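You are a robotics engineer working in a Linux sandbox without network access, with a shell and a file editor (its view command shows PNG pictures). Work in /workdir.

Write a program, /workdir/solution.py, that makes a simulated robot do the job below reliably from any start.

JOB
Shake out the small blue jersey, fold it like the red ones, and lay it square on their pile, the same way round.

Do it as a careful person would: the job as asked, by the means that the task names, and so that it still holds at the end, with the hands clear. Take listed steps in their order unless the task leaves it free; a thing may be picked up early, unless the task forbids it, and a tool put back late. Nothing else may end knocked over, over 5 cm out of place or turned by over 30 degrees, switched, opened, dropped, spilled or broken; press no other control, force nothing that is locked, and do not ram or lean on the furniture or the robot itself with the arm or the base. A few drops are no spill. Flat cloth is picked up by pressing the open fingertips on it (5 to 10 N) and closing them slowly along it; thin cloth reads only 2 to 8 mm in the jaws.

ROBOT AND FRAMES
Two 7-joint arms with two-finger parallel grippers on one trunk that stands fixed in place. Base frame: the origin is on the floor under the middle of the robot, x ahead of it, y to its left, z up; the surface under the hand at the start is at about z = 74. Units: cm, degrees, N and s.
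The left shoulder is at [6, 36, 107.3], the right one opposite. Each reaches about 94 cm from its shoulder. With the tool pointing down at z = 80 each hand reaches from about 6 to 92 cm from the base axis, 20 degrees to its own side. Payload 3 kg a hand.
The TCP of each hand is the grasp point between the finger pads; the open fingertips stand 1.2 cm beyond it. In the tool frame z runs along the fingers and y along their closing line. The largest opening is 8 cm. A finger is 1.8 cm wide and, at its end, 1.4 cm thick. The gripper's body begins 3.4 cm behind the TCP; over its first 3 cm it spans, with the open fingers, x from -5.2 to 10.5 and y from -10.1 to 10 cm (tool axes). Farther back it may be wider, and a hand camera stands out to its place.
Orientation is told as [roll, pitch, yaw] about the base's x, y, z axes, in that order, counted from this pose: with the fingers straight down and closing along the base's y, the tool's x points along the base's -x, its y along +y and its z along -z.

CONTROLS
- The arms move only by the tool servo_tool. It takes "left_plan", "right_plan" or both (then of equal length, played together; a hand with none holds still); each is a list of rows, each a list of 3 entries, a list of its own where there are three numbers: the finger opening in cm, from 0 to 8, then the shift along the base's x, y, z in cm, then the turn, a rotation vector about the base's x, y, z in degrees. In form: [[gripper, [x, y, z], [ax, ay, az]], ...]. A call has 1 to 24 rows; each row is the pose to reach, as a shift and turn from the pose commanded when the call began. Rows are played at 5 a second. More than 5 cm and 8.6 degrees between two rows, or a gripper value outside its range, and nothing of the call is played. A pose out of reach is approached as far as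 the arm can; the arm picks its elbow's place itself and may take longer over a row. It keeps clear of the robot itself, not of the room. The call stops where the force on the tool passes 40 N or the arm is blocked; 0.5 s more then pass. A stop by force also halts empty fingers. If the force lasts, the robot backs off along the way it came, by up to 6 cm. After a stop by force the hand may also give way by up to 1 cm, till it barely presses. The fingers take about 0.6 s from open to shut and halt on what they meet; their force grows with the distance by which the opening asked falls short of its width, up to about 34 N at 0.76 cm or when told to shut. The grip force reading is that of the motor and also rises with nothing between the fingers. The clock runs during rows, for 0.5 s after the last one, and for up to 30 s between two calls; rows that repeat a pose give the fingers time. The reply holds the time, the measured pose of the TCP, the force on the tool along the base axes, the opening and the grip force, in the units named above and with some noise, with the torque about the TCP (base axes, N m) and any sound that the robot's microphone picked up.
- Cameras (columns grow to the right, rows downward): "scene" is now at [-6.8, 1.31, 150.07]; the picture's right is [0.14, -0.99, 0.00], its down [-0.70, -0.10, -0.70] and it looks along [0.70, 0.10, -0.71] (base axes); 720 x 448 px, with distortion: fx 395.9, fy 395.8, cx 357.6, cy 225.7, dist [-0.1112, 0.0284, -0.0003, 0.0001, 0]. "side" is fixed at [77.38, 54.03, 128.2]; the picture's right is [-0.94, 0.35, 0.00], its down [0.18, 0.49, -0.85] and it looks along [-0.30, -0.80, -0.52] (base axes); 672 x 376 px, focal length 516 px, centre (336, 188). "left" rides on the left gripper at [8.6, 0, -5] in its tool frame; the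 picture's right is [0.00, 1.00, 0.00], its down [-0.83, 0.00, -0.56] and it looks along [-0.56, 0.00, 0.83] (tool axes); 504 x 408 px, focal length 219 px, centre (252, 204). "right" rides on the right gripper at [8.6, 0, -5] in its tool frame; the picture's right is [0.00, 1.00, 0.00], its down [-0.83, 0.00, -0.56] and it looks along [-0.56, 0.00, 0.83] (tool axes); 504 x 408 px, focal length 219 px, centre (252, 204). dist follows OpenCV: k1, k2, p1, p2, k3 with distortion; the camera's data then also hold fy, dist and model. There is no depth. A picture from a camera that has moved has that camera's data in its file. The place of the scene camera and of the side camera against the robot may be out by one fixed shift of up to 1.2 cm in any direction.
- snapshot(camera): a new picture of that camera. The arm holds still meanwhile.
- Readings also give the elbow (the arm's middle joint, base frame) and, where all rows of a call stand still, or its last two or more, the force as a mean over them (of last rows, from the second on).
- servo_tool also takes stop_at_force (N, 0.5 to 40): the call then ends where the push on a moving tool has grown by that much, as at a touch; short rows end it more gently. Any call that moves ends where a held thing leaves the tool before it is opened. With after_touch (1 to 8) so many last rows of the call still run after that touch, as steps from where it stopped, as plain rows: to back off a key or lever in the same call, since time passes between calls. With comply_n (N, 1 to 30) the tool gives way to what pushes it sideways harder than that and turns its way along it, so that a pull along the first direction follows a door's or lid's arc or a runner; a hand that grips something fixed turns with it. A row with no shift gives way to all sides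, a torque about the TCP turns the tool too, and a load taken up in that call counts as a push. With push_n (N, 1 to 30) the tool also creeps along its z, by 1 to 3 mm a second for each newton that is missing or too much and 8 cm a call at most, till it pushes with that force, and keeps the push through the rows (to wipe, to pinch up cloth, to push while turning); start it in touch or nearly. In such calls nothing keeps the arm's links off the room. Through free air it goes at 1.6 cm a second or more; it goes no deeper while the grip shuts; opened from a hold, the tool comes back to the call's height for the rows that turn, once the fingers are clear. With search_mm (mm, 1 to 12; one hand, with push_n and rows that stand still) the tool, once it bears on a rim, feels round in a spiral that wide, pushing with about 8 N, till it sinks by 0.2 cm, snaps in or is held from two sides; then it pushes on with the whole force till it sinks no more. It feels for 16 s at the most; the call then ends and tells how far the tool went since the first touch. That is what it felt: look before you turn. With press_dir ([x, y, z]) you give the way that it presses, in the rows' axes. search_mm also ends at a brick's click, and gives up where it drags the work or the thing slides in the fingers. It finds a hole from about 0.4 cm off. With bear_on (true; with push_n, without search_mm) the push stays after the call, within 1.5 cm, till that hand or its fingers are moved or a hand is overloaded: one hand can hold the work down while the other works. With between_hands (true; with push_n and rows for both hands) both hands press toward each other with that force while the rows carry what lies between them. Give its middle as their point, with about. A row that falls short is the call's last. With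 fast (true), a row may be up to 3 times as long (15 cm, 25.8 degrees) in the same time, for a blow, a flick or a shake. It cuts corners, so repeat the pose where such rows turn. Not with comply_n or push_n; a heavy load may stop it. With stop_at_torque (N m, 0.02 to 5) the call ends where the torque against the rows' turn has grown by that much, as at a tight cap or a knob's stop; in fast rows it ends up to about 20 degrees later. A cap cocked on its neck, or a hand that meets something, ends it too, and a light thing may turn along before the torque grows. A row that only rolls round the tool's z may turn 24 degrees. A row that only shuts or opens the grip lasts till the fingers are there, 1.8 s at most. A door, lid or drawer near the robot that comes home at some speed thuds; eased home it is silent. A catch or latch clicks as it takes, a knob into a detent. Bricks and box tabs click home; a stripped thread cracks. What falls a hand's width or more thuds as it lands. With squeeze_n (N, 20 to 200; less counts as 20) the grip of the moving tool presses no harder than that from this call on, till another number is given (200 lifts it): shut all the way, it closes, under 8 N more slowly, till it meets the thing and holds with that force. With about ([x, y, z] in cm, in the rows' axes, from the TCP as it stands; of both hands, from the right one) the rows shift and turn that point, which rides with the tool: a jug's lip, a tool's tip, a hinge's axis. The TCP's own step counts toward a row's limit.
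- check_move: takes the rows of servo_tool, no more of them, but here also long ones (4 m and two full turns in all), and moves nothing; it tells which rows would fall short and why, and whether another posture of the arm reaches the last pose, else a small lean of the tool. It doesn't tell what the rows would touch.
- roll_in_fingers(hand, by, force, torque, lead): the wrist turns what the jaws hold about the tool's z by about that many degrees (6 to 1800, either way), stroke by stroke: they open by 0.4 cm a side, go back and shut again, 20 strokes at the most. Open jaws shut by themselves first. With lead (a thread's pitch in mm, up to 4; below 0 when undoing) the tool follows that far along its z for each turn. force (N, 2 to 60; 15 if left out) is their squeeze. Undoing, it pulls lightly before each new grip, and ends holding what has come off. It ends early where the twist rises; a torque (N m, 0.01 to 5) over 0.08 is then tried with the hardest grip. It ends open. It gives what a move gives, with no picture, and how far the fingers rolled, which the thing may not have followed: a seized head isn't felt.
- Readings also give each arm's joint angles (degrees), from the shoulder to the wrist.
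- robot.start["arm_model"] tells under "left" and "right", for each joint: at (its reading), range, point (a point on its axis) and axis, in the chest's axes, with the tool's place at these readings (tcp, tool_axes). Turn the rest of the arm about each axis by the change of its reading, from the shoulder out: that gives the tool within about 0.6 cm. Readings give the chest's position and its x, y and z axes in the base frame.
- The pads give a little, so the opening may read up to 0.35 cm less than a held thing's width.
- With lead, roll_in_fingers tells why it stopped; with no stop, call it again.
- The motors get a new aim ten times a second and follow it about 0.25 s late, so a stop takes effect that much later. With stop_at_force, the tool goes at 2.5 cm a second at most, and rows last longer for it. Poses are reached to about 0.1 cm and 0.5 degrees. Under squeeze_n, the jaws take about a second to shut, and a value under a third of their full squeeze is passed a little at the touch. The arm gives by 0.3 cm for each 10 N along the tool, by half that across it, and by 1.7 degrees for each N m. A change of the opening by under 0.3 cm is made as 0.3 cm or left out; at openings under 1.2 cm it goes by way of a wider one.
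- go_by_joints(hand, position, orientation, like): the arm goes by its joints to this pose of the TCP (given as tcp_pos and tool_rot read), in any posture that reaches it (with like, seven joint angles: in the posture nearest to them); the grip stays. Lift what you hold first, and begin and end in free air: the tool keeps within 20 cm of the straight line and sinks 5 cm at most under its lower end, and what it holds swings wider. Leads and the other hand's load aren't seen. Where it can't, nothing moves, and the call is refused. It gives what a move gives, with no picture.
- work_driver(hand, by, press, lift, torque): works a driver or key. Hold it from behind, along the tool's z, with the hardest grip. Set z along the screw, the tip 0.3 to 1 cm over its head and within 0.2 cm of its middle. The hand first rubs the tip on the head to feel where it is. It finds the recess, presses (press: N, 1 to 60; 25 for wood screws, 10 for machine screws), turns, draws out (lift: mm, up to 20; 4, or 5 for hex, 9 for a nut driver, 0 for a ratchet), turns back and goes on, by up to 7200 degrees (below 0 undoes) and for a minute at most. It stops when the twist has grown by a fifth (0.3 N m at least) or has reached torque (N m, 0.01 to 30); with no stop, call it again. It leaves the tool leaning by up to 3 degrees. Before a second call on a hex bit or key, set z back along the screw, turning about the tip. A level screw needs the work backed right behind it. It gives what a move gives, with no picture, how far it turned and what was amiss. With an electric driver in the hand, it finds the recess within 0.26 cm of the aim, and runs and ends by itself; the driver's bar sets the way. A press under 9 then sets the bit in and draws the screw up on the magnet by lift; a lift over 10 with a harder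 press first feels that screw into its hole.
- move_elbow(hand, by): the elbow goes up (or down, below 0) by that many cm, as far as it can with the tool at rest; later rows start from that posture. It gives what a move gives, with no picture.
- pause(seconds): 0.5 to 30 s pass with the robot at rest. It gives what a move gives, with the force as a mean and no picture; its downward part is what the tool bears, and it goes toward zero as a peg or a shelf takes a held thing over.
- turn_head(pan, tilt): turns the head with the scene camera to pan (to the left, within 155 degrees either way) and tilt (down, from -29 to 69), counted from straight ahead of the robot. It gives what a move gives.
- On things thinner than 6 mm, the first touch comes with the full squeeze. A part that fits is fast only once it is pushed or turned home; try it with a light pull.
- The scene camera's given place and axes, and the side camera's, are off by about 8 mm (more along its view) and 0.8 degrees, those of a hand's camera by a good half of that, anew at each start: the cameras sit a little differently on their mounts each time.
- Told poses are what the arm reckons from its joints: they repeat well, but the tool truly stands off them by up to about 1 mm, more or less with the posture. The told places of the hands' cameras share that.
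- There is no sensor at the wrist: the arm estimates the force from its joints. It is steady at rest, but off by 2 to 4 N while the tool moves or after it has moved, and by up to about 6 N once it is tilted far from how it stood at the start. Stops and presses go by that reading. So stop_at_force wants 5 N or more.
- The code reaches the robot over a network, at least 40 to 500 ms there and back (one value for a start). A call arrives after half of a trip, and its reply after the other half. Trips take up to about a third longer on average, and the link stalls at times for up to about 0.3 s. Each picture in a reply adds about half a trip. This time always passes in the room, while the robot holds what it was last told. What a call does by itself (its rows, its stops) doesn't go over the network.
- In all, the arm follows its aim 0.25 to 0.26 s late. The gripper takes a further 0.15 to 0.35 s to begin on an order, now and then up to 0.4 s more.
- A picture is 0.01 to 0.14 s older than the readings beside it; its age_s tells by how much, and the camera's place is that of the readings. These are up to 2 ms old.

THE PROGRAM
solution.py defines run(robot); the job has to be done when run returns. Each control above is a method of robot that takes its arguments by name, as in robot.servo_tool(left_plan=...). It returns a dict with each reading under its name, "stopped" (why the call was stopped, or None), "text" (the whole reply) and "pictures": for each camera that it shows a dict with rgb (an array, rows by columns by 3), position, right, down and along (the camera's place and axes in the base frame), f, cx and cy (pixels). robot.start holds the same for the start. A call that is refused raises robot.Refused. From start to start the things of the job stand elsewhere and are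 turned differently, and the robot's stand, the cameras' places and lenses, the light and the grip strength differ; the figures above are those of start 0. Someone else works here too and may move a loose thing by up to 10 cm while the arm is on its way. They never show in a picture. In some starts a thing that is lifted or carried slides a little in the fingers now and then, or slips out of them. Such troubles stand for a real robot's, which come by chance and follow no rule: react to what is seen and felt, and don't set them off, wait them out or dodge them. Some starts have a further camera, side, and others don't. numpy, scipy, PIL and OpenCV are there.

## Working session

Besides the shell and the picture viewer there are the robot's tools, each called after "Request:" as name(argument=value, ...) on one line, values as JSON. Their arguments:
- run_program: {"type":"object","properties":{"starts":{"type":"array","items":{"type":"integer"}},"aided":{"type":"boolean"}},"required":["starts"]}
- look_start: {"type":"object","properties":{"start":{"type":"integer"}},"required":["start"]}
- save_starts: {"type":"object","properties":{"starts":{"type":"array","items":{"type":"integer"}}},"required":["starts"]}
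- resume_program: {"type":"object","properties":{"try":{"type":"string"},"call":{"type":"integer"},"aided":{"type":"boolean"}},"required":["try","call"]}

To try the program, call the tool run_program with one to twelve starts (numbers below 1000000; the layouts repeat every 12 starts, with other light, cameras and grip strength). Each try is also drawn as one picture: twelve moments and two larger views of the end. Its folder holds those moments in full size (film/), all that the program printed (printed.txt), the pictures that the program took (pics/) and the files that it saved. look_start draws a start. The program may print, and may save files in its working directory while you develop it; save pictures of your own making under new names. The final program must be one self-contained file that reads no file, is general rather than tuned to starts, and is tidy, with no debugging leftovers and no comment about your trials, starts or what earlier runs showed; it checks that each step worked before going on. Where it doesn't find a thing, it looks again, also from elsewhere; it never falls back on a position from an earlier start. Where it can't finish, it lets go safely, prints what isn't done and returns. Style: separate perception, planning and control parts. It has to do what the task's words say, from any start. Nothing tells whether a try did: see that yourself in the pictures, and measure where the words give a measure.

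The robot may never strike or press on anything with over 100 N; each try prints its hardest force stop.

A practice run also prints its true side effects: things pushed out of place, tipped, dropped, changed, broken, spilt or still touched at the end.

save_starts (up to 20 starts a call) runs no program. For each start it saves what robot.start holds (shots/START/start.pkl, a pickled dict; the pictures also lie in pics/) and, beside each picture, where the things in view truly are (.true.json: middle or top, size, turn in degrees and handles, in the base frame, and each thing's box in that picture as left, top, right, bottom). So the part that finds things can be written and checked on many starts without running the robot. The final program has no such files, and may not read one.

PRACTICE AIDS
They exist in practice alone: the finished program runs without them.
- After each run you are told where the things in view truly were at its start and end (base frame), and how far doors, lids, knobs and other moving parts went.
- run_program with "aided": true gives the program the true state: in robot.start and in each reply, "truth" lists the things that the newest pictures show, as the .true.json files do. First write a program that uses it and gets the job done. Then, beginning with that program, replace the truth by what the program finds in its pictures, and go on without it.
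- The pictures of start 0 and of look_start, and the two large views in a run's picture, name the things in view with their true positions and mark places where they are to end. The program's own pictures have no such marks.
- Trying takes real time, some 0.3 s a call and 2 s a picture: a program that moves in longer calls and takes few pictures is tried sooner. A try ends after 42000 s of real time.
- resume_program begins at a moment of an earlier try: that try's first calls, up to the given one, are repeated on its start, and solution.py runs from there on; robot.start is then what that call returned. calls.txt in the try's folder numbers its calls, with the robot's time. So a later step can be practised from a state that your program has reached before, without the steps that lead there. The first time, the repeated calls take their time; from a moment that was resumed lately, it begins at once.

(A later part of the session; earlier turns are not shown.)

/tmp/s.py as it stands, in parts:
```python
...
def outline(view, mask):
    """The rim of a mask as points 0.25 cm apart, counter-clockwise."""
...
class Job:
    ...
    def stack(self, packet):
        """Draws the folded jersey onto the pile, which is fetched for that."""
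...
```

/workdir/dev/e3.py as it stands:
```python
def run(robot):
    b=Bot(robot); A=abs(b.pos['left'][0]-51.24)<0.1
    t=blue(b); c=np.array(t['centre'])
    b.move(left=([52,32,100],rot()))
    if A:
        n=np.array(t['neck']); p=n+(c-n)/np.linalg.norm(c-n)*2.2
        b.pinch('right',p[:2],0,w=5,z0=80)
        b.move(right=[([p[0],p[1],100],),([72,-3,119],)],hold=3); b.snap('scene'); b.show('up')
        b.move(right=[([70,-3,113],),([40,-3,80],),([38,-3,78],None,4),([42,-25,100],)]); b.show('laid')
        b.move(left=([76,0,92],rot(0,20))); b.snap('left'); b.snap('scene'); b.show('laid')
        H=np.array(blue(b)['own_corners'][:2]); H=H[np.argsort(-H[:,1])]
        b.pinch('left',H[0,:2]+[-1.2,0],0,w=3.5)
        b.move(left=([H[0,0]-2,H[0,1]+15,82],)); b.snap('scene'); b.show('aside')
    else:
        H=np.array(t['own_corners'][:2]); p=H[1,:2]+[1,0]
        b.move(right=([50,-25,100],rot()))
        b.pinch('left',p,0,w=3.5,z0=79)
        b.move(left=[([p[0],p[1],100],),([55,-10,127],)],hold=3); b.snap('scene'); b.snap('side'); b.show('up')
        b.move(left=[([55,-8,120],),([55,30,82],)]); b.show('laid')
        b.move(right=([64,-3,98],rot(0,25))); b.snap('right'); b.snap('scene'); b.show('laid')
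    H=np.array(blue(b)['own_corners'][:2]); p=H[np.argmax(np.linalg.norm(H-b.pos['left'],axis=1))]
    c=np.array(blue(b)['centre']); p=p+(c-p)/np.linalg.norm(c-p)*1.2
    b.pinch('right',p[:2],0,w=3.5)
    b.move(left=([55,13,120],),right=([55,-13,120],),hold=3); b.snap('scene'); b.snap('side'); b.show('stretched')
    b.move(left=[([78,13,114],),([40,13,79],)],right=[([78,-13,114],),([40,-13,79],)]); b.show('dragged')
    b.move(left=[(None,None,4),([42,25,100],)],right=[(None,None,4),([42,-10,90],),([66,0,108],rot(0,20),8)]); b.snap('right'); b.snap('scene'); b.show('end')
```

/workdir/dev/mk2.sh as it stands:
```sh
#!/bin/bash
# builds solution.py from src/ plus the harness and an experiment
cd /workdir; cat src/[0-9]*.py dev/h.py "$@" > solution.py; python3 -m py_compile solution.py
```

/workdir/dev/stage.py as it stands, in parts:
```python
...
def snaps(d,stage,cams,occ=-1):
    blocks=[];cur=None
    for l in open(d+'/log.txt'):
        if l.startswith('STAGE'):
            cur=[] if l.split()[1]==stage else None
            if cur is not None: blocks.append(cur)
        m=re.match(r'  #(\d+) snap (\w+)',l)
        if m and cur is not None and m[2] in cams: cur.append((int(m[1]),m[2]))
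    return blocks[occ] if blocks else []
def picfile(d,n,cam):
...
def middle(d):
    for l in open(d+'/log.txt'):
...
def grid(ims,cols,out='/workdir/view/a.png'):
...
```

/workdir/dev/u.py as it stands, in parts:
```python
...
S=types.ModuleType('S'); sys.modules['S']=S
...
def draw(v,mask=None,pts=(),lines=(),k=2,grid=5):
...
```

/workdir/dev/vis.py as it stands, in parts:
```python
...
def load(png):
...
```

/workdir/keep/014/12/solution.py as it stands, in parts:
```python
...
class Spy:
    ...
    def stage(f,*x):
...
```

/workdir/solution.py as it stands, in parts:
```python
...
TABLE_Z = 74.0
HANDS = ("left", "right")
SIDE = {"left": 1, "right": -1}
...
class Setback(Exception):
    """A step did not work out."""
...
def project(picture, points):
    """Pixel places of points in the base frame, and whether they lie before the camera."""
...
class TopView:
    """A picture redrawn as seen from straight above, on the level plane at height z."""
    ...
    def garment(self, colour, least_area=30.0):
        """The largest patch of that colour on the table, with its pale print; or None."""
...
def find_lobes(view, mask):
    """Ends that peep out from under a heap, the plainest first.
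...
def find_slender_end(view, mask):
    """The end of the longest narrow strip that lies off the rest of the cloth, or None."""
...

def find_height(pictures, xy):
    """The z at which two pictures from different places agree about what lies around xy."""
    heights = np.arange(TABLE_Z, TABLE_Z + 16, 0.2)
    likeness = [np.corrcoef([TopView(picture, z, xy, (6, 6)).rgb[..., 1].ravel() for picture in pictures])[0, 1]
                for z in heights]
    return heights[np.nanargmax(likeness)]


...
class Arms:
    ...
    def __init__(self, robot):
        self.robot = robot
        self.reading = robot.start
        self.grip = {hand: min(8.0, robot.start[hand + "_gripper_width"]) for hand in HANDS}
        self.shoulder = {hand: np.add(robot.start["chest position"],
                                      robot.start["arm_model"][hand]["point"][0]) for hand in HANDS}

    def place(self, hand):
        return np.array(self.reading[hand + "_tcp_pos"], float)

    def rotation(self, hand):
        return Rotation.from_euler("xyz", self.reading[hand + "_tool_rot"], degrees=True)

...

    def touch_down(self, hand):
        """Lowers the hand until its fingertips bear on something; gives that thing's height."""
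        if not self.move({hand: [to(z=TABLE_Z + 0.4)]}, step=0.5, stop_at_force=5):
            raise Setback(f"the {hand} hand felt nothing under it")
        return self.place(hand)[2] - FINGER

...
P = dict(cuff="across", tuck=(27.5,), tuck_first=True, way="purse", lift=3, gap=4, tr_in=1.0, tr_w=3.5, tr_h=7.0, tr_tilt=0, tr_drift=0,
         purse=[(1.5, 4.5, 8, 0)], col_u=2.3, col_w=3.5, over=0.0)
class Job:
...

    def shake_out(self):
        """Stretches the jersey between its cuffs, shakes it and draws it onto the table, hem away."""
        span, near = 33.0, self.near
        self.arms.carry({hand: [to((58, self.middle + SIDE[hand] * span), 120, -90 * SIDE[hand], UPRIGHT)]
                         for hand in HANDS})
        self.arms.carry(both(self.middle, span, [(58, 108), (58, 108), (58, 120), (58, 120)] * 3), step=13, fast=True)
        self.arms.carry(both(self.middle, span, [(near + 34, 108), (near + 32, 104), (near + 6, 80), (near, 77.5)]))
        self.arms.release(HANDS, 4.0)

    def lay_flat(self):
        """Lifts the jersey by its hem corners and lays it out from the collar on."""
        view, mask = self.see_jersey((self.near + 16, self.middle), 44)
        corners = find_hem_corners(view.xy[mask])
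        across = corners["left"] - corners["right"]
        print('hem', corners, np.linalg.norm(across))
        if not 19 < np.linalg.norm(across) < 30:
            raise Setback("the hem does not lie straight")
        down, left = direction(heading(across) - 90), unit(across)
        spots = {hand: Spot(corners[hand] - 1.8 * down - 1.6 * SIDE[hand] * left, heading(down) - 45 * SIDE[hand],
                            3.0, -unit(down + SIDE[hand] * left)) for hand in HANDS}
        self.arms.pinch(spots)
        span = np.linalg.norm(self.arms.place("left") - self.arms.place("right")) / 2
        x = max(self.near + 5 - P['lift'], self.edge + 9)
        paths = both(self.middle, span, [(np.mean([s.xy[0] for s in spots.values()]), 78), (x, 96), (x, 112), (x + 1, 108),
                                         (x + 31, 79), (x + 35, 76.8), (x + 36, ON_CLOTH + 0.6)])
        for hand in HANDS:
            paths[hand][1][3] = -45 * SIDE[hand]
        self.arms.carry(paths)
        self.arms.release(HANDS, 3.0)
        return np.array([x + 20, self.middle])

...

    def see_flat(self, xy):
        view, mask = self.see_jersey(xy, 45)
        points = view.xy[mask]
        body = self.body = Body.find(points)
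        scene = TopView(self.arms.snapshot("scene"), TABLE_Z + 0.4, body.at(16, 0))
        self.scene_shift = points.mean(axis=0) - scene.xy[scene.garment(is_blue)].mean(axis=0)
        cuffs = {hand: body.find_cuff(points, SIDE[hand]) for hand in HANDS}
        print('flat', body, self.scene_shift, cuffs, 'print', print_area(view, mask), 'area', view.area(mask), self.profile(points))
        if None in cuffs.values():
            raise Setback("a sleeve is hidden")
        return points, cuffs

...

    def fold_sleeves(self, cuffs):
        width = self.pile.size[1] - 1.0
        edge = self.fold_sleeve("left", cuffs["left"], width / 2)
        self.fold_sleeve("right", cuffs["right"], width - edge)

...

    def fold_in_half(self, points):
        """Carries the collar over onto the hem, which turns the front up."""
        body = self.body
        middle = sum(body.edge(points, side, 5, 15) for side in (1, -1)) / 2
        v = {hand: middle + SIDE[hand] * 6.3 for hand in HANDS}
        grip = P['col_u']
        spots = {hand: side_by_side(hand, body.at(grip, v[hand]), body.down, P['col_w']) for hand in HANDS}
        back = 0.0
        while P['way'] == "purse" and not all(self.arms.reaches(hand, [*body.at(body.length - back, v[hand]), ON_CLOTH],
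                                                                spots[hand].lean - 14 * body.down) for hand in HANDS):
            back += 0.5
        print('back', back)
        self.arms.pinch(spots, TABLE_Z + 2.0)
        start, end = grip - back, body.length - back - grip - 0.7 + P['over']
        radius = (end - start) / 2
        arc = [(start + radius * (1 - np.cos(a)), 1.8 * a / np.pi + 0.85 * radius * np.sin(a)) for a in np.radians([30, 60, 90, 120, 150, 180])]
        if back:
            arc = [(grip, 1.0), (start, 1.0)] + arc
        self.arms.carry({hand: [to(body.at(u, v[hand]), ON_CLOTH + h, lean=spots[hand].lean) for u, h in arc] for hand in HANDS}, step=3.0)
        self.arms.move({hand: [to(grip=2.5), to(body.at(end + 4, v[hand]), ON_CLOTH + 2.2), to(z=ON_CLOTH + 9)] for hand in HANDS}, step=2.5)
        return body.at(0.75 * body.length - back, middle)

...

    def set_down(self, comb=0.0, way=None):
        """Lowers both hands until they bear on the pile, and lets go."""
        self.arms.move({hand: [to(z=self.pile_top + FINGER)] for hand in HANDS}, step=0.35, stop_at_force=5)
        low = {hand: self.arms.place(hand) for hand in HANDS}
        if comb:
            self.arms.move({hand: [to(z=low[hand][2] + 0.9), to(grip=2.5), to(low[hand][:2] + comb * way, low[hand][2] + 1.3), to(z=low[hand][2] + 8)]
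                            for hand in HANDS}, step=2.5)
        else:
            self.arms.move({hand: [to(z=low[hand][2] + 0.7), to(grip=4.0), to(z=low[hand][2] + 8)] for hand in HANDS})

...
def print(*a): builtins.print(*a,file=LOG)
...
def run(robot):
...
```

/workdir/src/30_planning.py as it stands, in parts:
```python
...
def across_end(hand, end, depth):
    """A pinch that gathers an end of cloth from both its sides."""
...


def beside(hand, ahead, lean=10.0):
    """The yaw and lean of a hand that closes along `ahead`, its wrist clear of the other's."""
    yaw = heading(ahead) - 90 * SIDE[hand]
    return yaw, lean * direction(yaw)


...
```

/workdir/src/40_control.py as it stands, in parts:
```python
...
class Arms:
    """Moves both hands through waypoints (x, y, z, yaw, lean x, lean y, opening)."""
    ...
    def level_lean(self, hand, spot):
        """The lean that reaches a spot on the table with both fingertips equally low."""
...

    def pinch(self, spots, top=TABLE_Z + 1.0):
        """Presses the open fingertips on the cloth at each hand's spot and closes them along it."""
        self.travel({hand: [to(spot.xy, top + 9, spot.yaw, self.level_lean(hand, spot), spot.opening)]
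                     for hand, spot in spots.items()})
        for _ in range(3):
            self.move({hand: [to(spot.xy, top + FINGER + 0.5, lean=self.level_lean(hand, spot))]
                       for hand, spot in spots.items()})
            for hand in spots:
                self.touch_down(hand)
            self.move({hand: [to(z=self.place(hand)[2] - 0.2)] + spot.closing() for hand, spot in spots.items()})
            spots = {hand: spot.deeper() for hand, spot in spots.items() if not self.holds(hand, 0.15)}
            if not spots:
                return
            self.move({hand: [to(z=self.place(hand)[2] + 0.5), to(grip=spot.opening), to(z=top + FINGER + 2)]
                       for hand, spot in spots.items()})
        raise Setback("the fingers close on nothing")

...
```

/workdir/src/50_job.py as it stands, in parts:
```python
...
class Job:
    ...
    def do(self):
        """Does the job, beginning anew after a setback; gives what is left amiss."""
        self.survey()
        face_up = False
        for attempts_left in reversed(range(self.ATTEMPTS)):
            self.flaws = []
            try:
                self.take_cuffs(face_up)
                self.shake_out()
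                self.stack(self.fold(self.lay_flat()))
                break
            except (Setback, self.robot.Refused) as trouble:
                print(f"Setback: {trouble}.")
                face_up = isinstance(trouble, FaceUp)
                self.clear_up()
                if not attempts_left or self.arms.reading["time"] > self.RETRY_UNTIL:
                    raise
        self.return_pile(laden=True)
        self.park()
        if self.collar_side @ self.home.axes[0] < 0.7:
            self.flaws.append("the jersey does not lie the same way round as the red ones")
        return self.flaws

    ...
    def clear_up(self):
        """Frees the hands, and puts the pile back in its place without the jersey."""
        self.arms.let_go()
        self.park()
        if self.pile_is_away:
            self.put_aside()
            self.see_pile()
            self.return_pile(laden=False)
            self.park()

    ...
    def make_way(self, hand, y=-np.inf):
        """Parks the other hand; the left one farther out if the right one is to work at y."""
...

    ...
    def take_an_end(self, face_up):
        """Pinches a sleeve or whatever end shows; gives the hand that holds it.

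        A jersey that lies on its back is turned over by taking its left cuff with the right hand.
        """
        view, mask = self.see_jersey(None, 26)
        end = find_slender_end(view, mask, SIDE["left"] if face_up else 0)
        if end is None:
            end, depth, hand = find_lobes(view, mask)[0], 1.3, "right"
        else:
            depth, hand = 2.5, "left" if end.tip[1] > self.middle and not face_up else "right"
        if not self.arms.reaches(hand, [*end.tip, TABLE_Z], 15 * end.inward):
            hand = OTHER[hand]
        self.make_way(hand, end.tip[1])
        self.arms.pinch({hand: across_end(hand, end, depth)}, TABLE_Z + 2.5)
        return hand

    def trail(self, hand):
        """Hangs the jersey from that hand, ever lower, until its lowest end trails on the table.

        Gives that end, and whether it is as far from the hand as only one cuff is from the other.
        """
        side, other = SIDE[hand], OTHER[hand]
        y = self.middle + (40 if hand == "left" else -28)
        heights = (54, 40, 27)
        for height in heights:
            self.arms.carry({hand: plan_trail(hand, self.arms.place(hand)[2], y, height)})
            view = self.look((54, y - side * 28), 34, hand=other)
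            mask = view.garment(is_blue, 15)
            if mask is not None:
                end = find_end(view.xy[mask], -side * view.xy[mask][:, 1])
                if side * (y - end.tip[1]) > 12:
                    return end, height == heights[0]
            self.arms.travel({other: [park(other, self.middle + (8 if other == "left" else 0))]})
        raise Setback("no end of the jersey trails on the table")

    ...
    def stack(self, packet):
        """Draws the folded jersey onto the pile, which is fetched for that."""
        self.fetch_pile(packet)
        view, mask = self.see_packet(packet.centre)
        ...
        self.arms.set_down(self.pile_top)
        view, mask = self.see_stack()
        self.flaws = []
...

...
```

View /workdir/view/a.png

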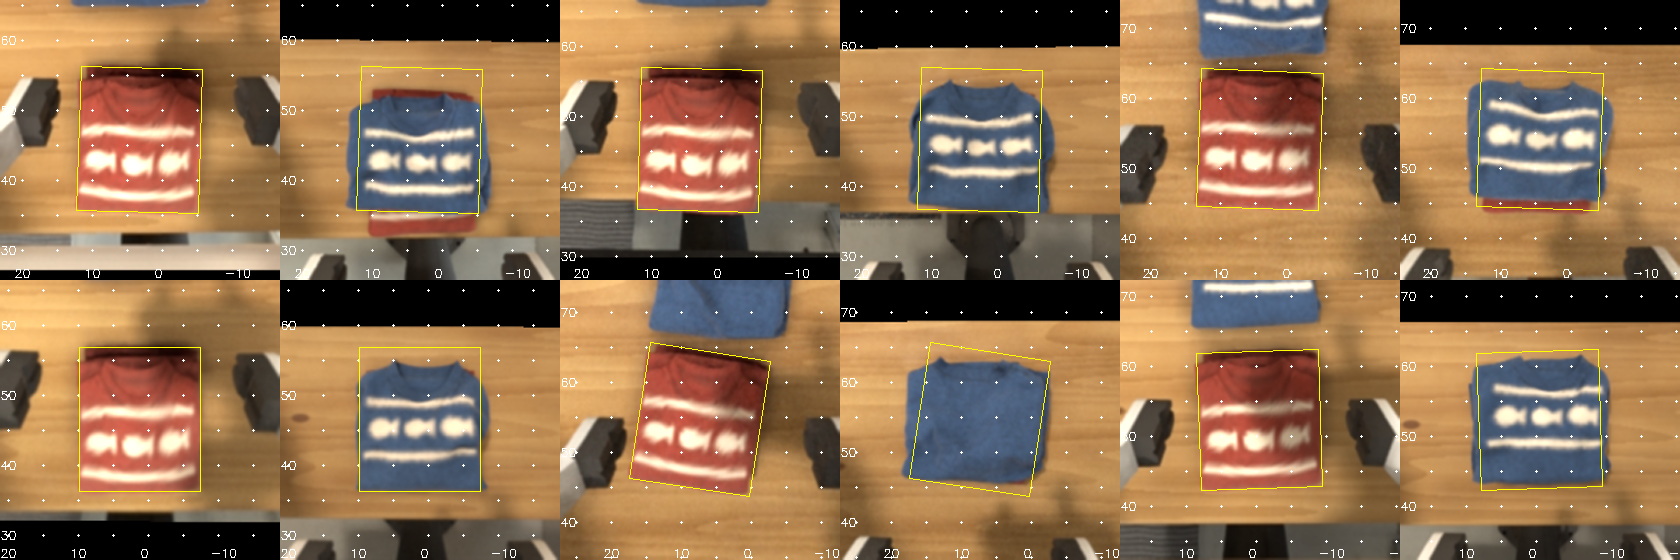

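```bash
cd /workdir; cat > dev/mock.py <<'E'
"""kinematic dry run: cloth is a polygon chosen by the calling method.  FAULT=faceup|stack|fold|slip in env"""
import sys,pickle,inspect,os,numpy as np,cv2
from scipy.spatial.transform import Rotation as R
os.makedirs('/tmp/mock',exist_ok=True); os.chdir('/tmp/mock')
if os.path.exists('log.txt'): os.remove('log.txt')
import types; M=types.ModuleType('M'); sys.modules['M']=M
exec(compile(open('/workdir/solution.py').read(),'solution.py','exec'),M.__dict__)
FAULT=os.environ.get('FAULT','')
PILE={0:(67.5,-40.6),1:(62.5,-35.6),2:(67.5,-50.6),3:(67.5,-40.6),4:(72.5,-40.6),5:(72.5,-50.6),6:(67.5,-35.6),7:(67.5,-40.6),8:(67.5,-50.6),9:(62.5,-35.6),10:(67.5,-40.6),11:(72.5,-50.6)}
def rect(c,a,b): return [(c[0]-a,c[1]-b),(c[0]+a,c[1]-b),(c[0]+a,c[1]+b),(c[0]-a,c[1]+b)]
class Robot:
    class Refused(Exception): pass
    def __init__(s,k):
        s.start=pickle.load(open(f'/workdir/shots/{k}/start.pkl','rb')); s.st=dict(s.start); s.t=0; s.k=k; s.on=False; s.seen=set(); s.state='heap'
        s.scene=pickle.load(open('/workdir/shots/0/start.pkl','rb'))['pictures']['scene']; s.pile=np.array(PILE[k%12])
    def reply(s,stopped=None):
        s.t+=0.85; r=dict(s.st); r.update(time=s.t,stopped=stopped,pictures={}); return r
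    def job(s):
        names=[];j=None;f=sys._getframe()
        while f:
            names.append(f.f_code.co_name)
            if isinstance(f.f_locals.get('self'),M.Job): j=f.f_locals['self']
            f=f.f_back
        return names,j
    def once(s,name):
        if name in FAULT and name not in s.seen: s.seen.add(name); return True
    def servo_tool(s,fast=False,stop_at_force=None,**k):
        stop=None; names,j=s.job()
        for n_,st in (('shake_out','shaken'),('lay_flat','flat'),('fold_sleeve','strip'),('fold_in_half','packet'),('set_down','on'),('put_aside','aside'),('trail','heap')):
            if n_ in names and ('carry' in names or n_=='set_down') and not (n_=='lay_flat' and 'see_flat' in names): s.state=st
        for h in ('left','right'):
            pl=k.get(h+'_plan')
            if not pl: continue
            assert len(pl)<=24
            p0=np.array(s.st[h+'_tcp_pos']); r0=R.from_euler('xyz',s.st[h+'_tool_rot'],degrees=True); a=np.zeros(3); b=R.identity(); n=0
            for g,d,t in pl:
                n+=1; assert 0<=g<=8
                t=R.from_rotvec(t,degrees=True)
                assert np.linalg.norm(d-a)<=(15 if fast else 5),('step',d,a); assert np.degrees((t*b.inv()).magnitude())<=(25.8 if fast else 8.6),('turn',np.degrees((t*b.inv()).magnitude()))
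                a=np.array(d); b=t
                if stop_at_force and ('touch_down' in names and (p0+a)[2]<75.6 or 'set_down' in names and (p0+a)[2]<81.5): stop='touch'; break
                assert (p0+a)[2]>74.8,('low',p0+a)
            s.st[h+'_tcp_pos']=list(p0+a); s.st[h+'_tool_rot']=list((b*r0).as_euler('xyz',degrees=True)); s.st[h+'_gripper_width']=max(g,.5)
            if 'fold_sleeve' in names and 'carry' in names and s.once('slip'): s.st[h+'_gripper_width']=0.0
        s.t+=n*.2; return s.reply(stop)
    def turn_head(s,**k): s.t+=1; return s.reply()
    def pause(s,seconds): s.t+=seconds; return s.reply()
    def snapshot(s,camera):
        names,j=s.job(); s.t+=.5
        if camera in('scene','side'): pic=dict(s.scene); pic.pop('dist',0)
        else:
            r=R.from_euler('xyz',s.st[camera+'_tool_rot'],degrees=True).as_matrix()@np.diag([-1,1,-1])
            pic=dict(position=np.array(s.st[camera+'_tcp_pos'])+r@[8.6,0,-5],right=r@[0,1,0],down=r@[-.83,0,-.56],along=r@[-.56,0,.83],f=219,cx=252,cy=204,rgb=np.zeros((408,504,3)))
        im=np.zeros(pic['rgb'].shape,np.uint8); im[:]=(90,90,90)
        def poly(p,z,c):
            p=np.array(p,float); p=np.concatenate([np.linspace(p[i],p[(i+1)%len(p)],20) for i in range(len(p))])
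            u,v,ok=M.project(pic,np.c_[p,np.full(len(p),z)]); ok.any() and cv2.fillPoly(im,[(np.c_[u,v][ok]*16).astype(np.int32)],c,cv2.LINE_AA,4)
        m=j.middle if j else 0; P0=np.array(PILE[s.k%12]); poly(rect(P0+(-2,41),35,60),74,(140,103,62))
        pile=j.pile.centre if j and j.pile is not None and j.home is not None else P0
        poly(rect(pile,8.8,8.8),77.6,(150,40,35)); poly(rect(pile-(1.6,0),3,4),78.6,(200,190,180))
        has=lambda *n:any(x in names for x in n); B=(50,70,110); W=(200,190,180); x=(j.near+8.5 if j and j.near else 46); xp=x+26.5
        sym=lambda pts:[(x+u,m+v) for u,v in pts]+[(x+u,m-v) for u,v in pts[::-1]]
        if has('trail'):
            h=[h for h in('left','right') if s.st[h+'_gripper_width']<1][0]; y=s.st[h+'_tcp_pos'][1]; poly(rect((52,y-np.sign(y-m)*12),2.5,10),74.4,B)
        elif s.state=='heap': poly([(62,-8),(78,-6),(72,12),(60,6),(61,2),(59.5,0),(61.5,-2)],74.4,B)
        elif s.state=='aside': poly(np.array([(62,-8),(78,-6),(72,12),(60,6),(61,2),(59.5,0),(61.5,-2)])+(-5,m+26),74.4,B)
        elif s.state=='shaken': poly(rect((49,m),11,12.5),74.4,B)
        elif s.state=='flat':
            poly(sym([(0,4.5),(4.5,14),(-8,20),(-6,24.5),(13,17),(15,14),(35.5,12.5)]),74.4,B)
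            if has('see_flat') and not has('watch') and s.once('faceup'): poly(rect((x+10,m),4,7),74.4,W)
        elif s.state=='strip': poly(sym([(0,4.5),(2,8.5),(28,8.5),(35.5,9)]),74.4,B)
        elif s.state=='on':
            c=pile+((3,0) if has('see_stack') and s.once('stack') else 0); poly(rect(c,9,9),80.6,B); poly(rect(c,3,4),80.6,W)
        else: poly(rect((xp,m),9,11.5 if has('fold') and s.once('fold') else 9),75.6,B); poly(rect((xp,m),3,4),75.6,W)
        pic['rgb']=im; return dict(pictures={camera:pic})
P0_=dict(getattr(M,'P',{}))
for k in map(int,sys.argv[1:]):
    if P0_: M.P.clear(); M.P.update(P0_)
    r=Robot(k); M.run(r); print(k,'t',round(r.t))
E
cat src/[0-9]*.py > solution.py; time python3 dev/mock.py 24 25 26 27 28 29 30 31 32 33 34 35
```

```text
Done.
24 t 271
Done.
25 t 271
Done.
26 t 273
Done.
27 t 271
Done.
28 t 270
Done.
29 t 272
Done.
30 t 271
Done.
31 t 271
Done.
32 t 273
Done.
33 t 271
Done.
34 t 271
Done.
35 t 272
real	0m35.086s
user	0m30.991s
sys	0m5.189s
```

```bash
cd /workdir; for f in faceup stack fold slip; do echo == $f; FAULT=$f python3 dev/mock.py 24 25 26 28 29 30; done
```

```text
== faceup
Setback: the jersey lies on its back.
Done.
24 t 342
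Setback: the jersey lies on its back.
Done.
25 t 342
Setback: the jersey lies on its back.
Done.
26 t 344
Setback: the jersey lies on its back.
Done.
28 t 341
Setback: the jersey lies on its back.
Done.
29 t 342
Setback: the jersey lies on its back.
Done.
30 t 342
== stack
Setback: the jersey does not lie square on the pile.
Done.
24 t 559
Setback: the jersey does not lie square on the pile.
Done.
25 t 559
Setback: the jersey does not lie square on the pile.
Done.
26 t 563
Setback: the jersey does not lie square on the pile.
Done.
28 t 558
Setback: the jersey does not lie square on the pile.
Done.
29 t 561
Setback: the jersey does not lie square on the pile.
Done.
30 t 560
== fold
Setback: the jersey is not folded to the size of the red ones.
Done.
24 t 421
Setback: the jersey is not folded to the size of the red ones.
Done.
25 t 421
Setback: the jersey is not folded to the size of the red ones.
Done.
26 t 423
Setback: the jersey is not folded to the size of the red ones.
Setback: the left hand cannot reach [83. 11. 75.].
Setback: the left hand cannot reach [83. 11. 75.].
Setback: the left hand cannot reach [83. 11. 75.].
Setback: the left hand cannot reach [83. 11. 75.].
Setback: the left hand cannot reach [83. 11. 75.].
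Setback: the left hand cannot reach [83. 11. 75.].
Setback: the left hand cannot reach [83. 11. 75.].
Not done: the jersey is not folded on the pile in its place, as the left hand cannot reach [83. 11. 75.].
28 t 226
Setback: the jersey is not folded to the size of the red ones.
Setback: the left hand cannot reach [83.  8. 75.].
Setback: the left hand cannot reach [83.  8. 75.].
Setback: the left hand cannot reach [83.  8. 75.].
Setback: the left hand cannot reach [83.  8. 75.].
Setback: the left hand cannot reach [83.  8. 75.].
Setback: the left hand cannot reach [83.  8. 75.].
Setback: the left hand cannot reach [83.  8. 75.].
Not done: the jersey is not folded on the pile in its place, as the left hand cannot reach [83.  8. 75.].
29 t 226
Setback: the jersey is not folded to the size of the red ones.
Done.
30 t 421
== slip
Setback: the left hand holds no cloth.
Done.
24 t 377
Setback: the left hand holds no cloth.
Done.
25 t 377
Setback: the left hand holds no cloth.
Done.
26 t 379
Setback: the left hand holds no cloth.
Setback: the left hand cannot reach [83. -4. 75.].
Setback: the left hand cannot reach [83. -4. 75.].
Setback: the left hand cannot reach [83. -4. 75.].
Setback: the left hand cannot reach [83. -4. 75.].
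Setback: the left hand cannot reach [83. -4. 75.].
Setback: the left hand cannot reach [83. -4. 75.].
Setback: the left hand cannot reach [83. -4. 75.].
Not done: the jersey is not folded on the pile in its place, as the left hand cannot reach [83. -4. 75.].
28 t 193
Setback: the left hand holds no cloth.
Setback: the left hand cannot reach [83.  7. 75.].
Setback: the left hand cannot reach [83.  7. 75.].
Setback: the left hand cannot reach [83.  7. 75.].
Setback: the left hand cannot reach [83.  7. 75.].
Setback: the left hand cannot reach [83.  7. 75.].
Setback: the left hand cannot reach [83.  7. 75.].
Setback: the left hand cannot reach [83.  7. 75.].
Not done: the jersey is not folded on the pile in its place, as the left hand cannot reach [83.  7. 75.].
29 t 193
Setback: the left hand holds no cloth.
Done.
30 t 377
```

```bash
cd /workdir; python3 - <<'E'
import re
p='src/30_planning.py'; s=open(p).read()
s=s.replace('''def beside(hand, ahead, lean=10.0):''','''def first_holds(sleeve, lobes, left_first):
    """The hands and pinches with which a jersey may be taken up, the best first."""
    holds = [(hand, across_end(hand, lobe, 1.3)) for lobe in lobes for hand in ("right", "left")]
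    if sleeve is None:
        return holds
    return [(hand, across_end(hand, sleeve, 2.5)) for hand in HANDS[::1 if left_first else -1]] + holds


def beside(hand, ahead, lean=10.0):''')
open(p,'w').write(s)
p='src/40_control.py'; s=open(p).read()
s=s.replace('''    def pinch(self, spots, top=TABLE_Z + 1.0):''','''    def can_pinch(self, hand, spot):
        with suppress(Setback):
            self.level_lean(hand, spot)
            return True
        return False

    def pinch(self, spots, top=TABLE_Z + 1.0):''')
open(p,'w').write(s)
p='src/50_job.py'; s=open(p).read()
a=s.index('        end = find_slender_end(view, mask, SIDE["left"] if face_up else 0)'); b=s.index('    def trail(self, hand):')
s=s[:a]+'''        sleeve = find_slender_end(view, mask, SIDE["left"] if face_up else 0)
        left_first = sleeve is not None and sleeve.tip[1] > self.middle and not face_up
        for hand, spot in first_holds(sleeve, find_lobes(view, mask), left_first):
            if self.arms.can_pinch(hand, spot):
                self.make_way(hand, spot.xy[1])
                self.arms.pinch({hand: spot}, TABLE_Z + 2.5)
                return hand
        raise Setback("the jersey lies out of reach")

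'''+s[b:]
open(p,'w').write(s)
E
cat src/[0-9]*.py > solution.py; for f in fold slip; do echo == $f; FAULT=$f python3 dev/mock.py 28 29; done
cat > /tmp/t5.py <<'E'
exec(open('/workdir/dev/stage.py').read())
import pickle
ims=[]
for k in range(12,24):
    d=f'/workdir/keep/014/{k}'; m=middle(d)
    s=snaps(d,'take_cuffs',('left','right'),0); p=load(picfile(d,*s[0]))
    class R: start=pickle.load(open(f'/workdir/shots/{k}/start.pkl','rb'))
    a=S.Arms(R)
    c=np.array(p['position'][:2]); v=S.TopView(p,74.4,c); mask=v.garment(S.is_blue)
    sl=S.find_slender_end(v,mask); H=S.first_holds(sl,S.find_lobes(v,mask),False)
    ok=[a.can_pinch(*h) for h in H]; h,sp=H[ok.index(True)]
    tr=[l for l in open(d+'/log.txt') if 'own_corners' in l and 'blue' in l][0]; t=eval(tr[tr.index('{'):])
    print(k,sl,ok[:4],h,sp.xy,[np.array(x) for x in t['own_corners'][:2]])
    w=S.TopView(p,74.4,c,(16,16)); ims.append(draw(w,None,[sp.xy,t['own_corners'][0][:2],t['own_corners'][1][:2]],k=1.7))
grid(ims,6)
E
python3 /tmp/t5.py
```

```text
== fold
Setback: the jersey is not folded to the size of the red ones.
Done.
28 t 421
Setback: the jersey is not folded to the size of the red ones.
Done.
29 t 422
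== slip
Setback: the left hand holds no cloth.
Done.
28 t 377
Setback: the left hand holds no cloth.
Done.
29 t 378
12 None [True, True, True, True] right [62.4  3.7] [array([63.6, -0.8, 74.2]), array([62. ,  4.6, 74.2])]
13 None [True, True, True, True] right [58.  14.7] [array([57.1, 10. , 74.2]), array([58. , 15.6, 74.2])]
14 None [True, True, True, True] right [58.9 -1.7] [array([58.3, -6.2, 74.2]), array([58.6, -0.6, 74.2])]
15 None [True, True, True, True] right [61.9  0.1] [array([62. , -4.6, 74.2]), array([61.6,  1. , 74.2])]
16 None [True, True, True, True] right [65.9 -1.5] [array([66.5, -6.1, 74.2]), array([65.6, -0.6, 74.2])]
17 None [True, True, True, True] right [71.  -7.7] [array([ 70.3, -13. ,  74.2]), array([70.9, -7.5, 74.2])]
18 None [True, True, True, True] right [66.4  8.5] [array([65.3,  3.9, 74.2]), array([67.2,  9.2, 74.2])]
19 None [True, True, True, True] right [66.4 10.6] [array([63.7,  5.8, 74.2]), array([65.7, 11. , 74.2])]
20 None [True, True, True, True] right [64.4 -4.3] [array([64.7, -9.5, 74.2]), array([64.4, -3.9, 74.2])]
21 None [True, True, True, True] right [63.6  9.3] [array([60.9,  4.8, 74.2]), array([63. ,  9.9, 74.2])]
22 None [True, True, True, True] right [60.7 -2.4] [array([59.7,  5.2, 74.2]), array([60.9, 10.7, 74.2])]
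23 None [True, True, True, True] right [70.8 -0.8] [array([69.9, -5.4, 74.2]), array([70.5,  0.2, 74.2])]
```

View /workdir/view/a.png

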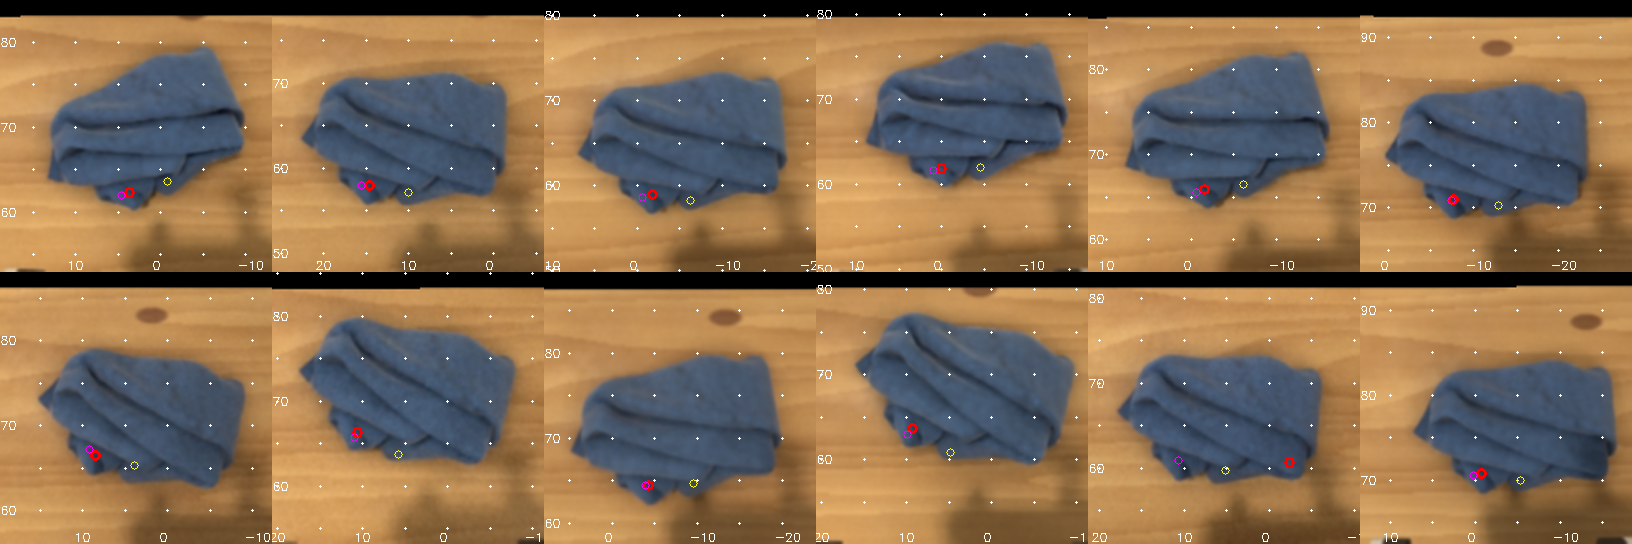

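```bash
cd /workdir; ls keep/012 keep/009; cat > /tmp/t6.py <<'E'
exec(open('/workdir/dev/stage.py').read())
from scipy import ndimage
import pickle
data=[]
for d in sorted(glob.glob('/workdir/keep/014/*')+glob.glob('/workdir/keep/012/*')):
    if not os.path.exists(d+'/log.txt'): continue
    try:
        s=snaps(d,'take_cuffs',('left','right'),0); p=load(picfile(d,*s[0]))
    except Exception as e: print(d,e); continue
    tr=[l for l in open(d+'/log.txt') if 'own_corners' in l and 'blue' in l]
    if not tr: print(d,'no truth'); continue
    t=eval(tr[0][tr[0].index('{'):]); cuff=np.array(t['own_corners'][1][:2])
    c=np.array(p['position'][:2]); v=S.TopView(p,74.4,c); mask=v.garment(S.is_blue)
    rim=S.outline(v,mask); data.append((d,rim,cuff))
    fine, middle_, coarse = (ndimage.gaussian_filter1d(rim, width / 0.25, axis=0, mode="wrap") for width in (0.5, 1.5, 3.0))
    ahead = np.roll(coarse, -1, axis=0) - np.roll(coarse, 1, axis=0)
    inward = np.stack([-ahead[:, 1], ahead[:, 0]], axis=-1) / np.linalg.norm(ahead, axis=1)[:, None]
    bulge = np.sum((middle_ - fine) * inward, axis=1); bend = np.sum((coarse - middle_) * inward, axis=1)
    notch = np.maximum(0.01, ndimage.maximum_filter1d(-bulge, 33, mode="wrap"))
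    score = bulge * notch / np.maximum(0.6, bend) ** 2
    peaks = np.flatnonzero(score == ndimage.maximum_filter1d(score, 25, mode="wrap")); peaks=peaks[np.argsort(-score[peaks])][:3]
    print(d[-6:],' | '.join(f"{'*' if np.linalg.norm(rim[i]-cuff)<3 else ' '} s{score[i]:.3f} b{bulge[i]:.2f} n{notch[i]:.2f} bend{bend[i]:.2f}" for i in peaks))
pickle.dump(data,open('/tmp/rims.pkl','wb'))
E
python3 /tmp/t6.py
```

```text
keep/009:
0
1
10
11
2
3
4
5
6
7
8
9

keep/012:
0
1
10
11
2
3
4
5
6
7
8
9
/012/0 * s0.364 b0.42 n0.31 bend0.52 |   s0.214 b0.25 n0.31 bend0.20 |   s0.147 b0.41 n0.16 bend0.66
/012/1 * s0.265 b0.34 n0.28 bend0.47 |   s0.182 b0.24 n0.28 bend0.21 |   s0.162 b0.50 n0.17 bend0.73
012/10 * s0.349 b0.40 n0.32 bend0.54 |   s0.197 b0.22 n0.32 bend0.18 |   s0.135 b0.42 n0.14 bend0.65
012/11 * s0.376 b0.40 n0.34 bend0.50 |   s0.233 b0.25 n0.34 bend0.20 |   s0.138 b0.49 n0.15 bend0.72
/012/2 * s0.344 b0.39 n0.32 bend0.49 |   s0.213 b0.24 n0.32 bend0.22 |   s0.168 b0.50 n0.18 bend0.73
/012/3 * s0.283 b0.39 n0.26 bend0.47 |   s0.168 b0.50 n0.18 bend0.73 |   s0.165 b0.23 n0.26 bend0.21
/012/4 * s0.298 b0.43 n0.25 bend0.54 |   s0.150 b0.22 n0.25 bend0.17 |   s0.146 b0.45 n0.16 bend0.71
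/012/5 * s0.389 b0.43 n0.32 bend0.52 |   s0.223 b0.25 n0.32 bend0.19 |   s0.146 b0.49 n0.16 bend0.73
/012/6 * s0.355 b0.40 n0.32 bend0.52 |   s0.230 b0.26 n0.32 bend0.20 |   s0.131 b0.40 n0.16 bend0.69
/012/7 * s0.381 b0.40 n0.34 bend0.50 |   s0.239 b0.25 n0.34 bend0.21 |   s0.156 b0.45 n0.18 bend0.72
/012/8 * s0.350 b0.39 n0.33 bend0.49 |   s0.228 b0.25 n0.33 bend0.22 |   s0.160 b0.51 n0.17 bend0.74
/012/9 * s0.216 b0.38 n0.20 bend0.49 |   s0.156 b0.47 n0.17 bend0.71 |   s0.130 b0.37 n0.13 bend0.61
014/12 * s0.347 b0.40 n0.31 bend0.48 |   s0.211 b0.24 n0.31 bend0.19 |   s0.165 b0.43 n0.20 bend0.72
014/13 * s0.299 b0.36 n0.30 bend0.48 |   s0.177 b0.21 n0.30 bend0.18 |   s0.141 b0.47 n0.16 bend0.73
014/14 * s0.363 b0.40 n0.33 bend0.50 |   s0.215 b0.24 n0.33 bend0.18 |   s0.131 b0.38 n0.15 bend0.65
014/15 * s0.306 b0.37 n0.30 bend0.44 |   s0.223 b0.27 n0.30 bend0.23 |   s0.180 b0.41 n0.22 bend0.71
014/16 * s0.330 b0.38 n0.31 bend0.49 |   s0.211 b0.24 n0.31 bend0.20 |   s0.171 b0.50 n0.19 bend0.73
014/17 * s0.355 b0.39 n0.33 bend0.50 |   s0.223 b0.25 n0.33 bend0.16 |   s0.136 b0.48 n0.15 bend0.72
014/18 * s0.306 b0.37 n0.29 bend0.51 |   s0.203 b0.25 n0.29 bend0.20 |   s0.153 b0.46 n0.17 bend0.72
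014/19 * s0.309 b0.37 n0.30 bend0.48 |   s0.204 b0.25 n0.30 bend0.21 |   s0.168 b0.46 n0.18 bend0.71
014/20 * s0.379 b0.42 n0.32 bend0.53 |   s0.225 b0.25 n0.32 bend0.18 |   s0.131 b0.38 n0.16 bend0.69
014/21 * s0.346 b0.37 n0.33 bend0.46 |   s0.243 b0.26 n0.33 bend0.25 |   s0.170 b0.48 n0.19 bend0.74
014/22   s0.145 b0.36 n0.16 bend0.63 | * s0.140 b0.36 n0.14 bend0.49 |   s0.124 b0.48 n0.14 bend0.74
014/23 * s0.301 b0.39 n0.28 bend0.49 |   s0.164 b0.21 n0.28 bend0.18 |   s0.125 b0.50 n0.14 bend0.74
```

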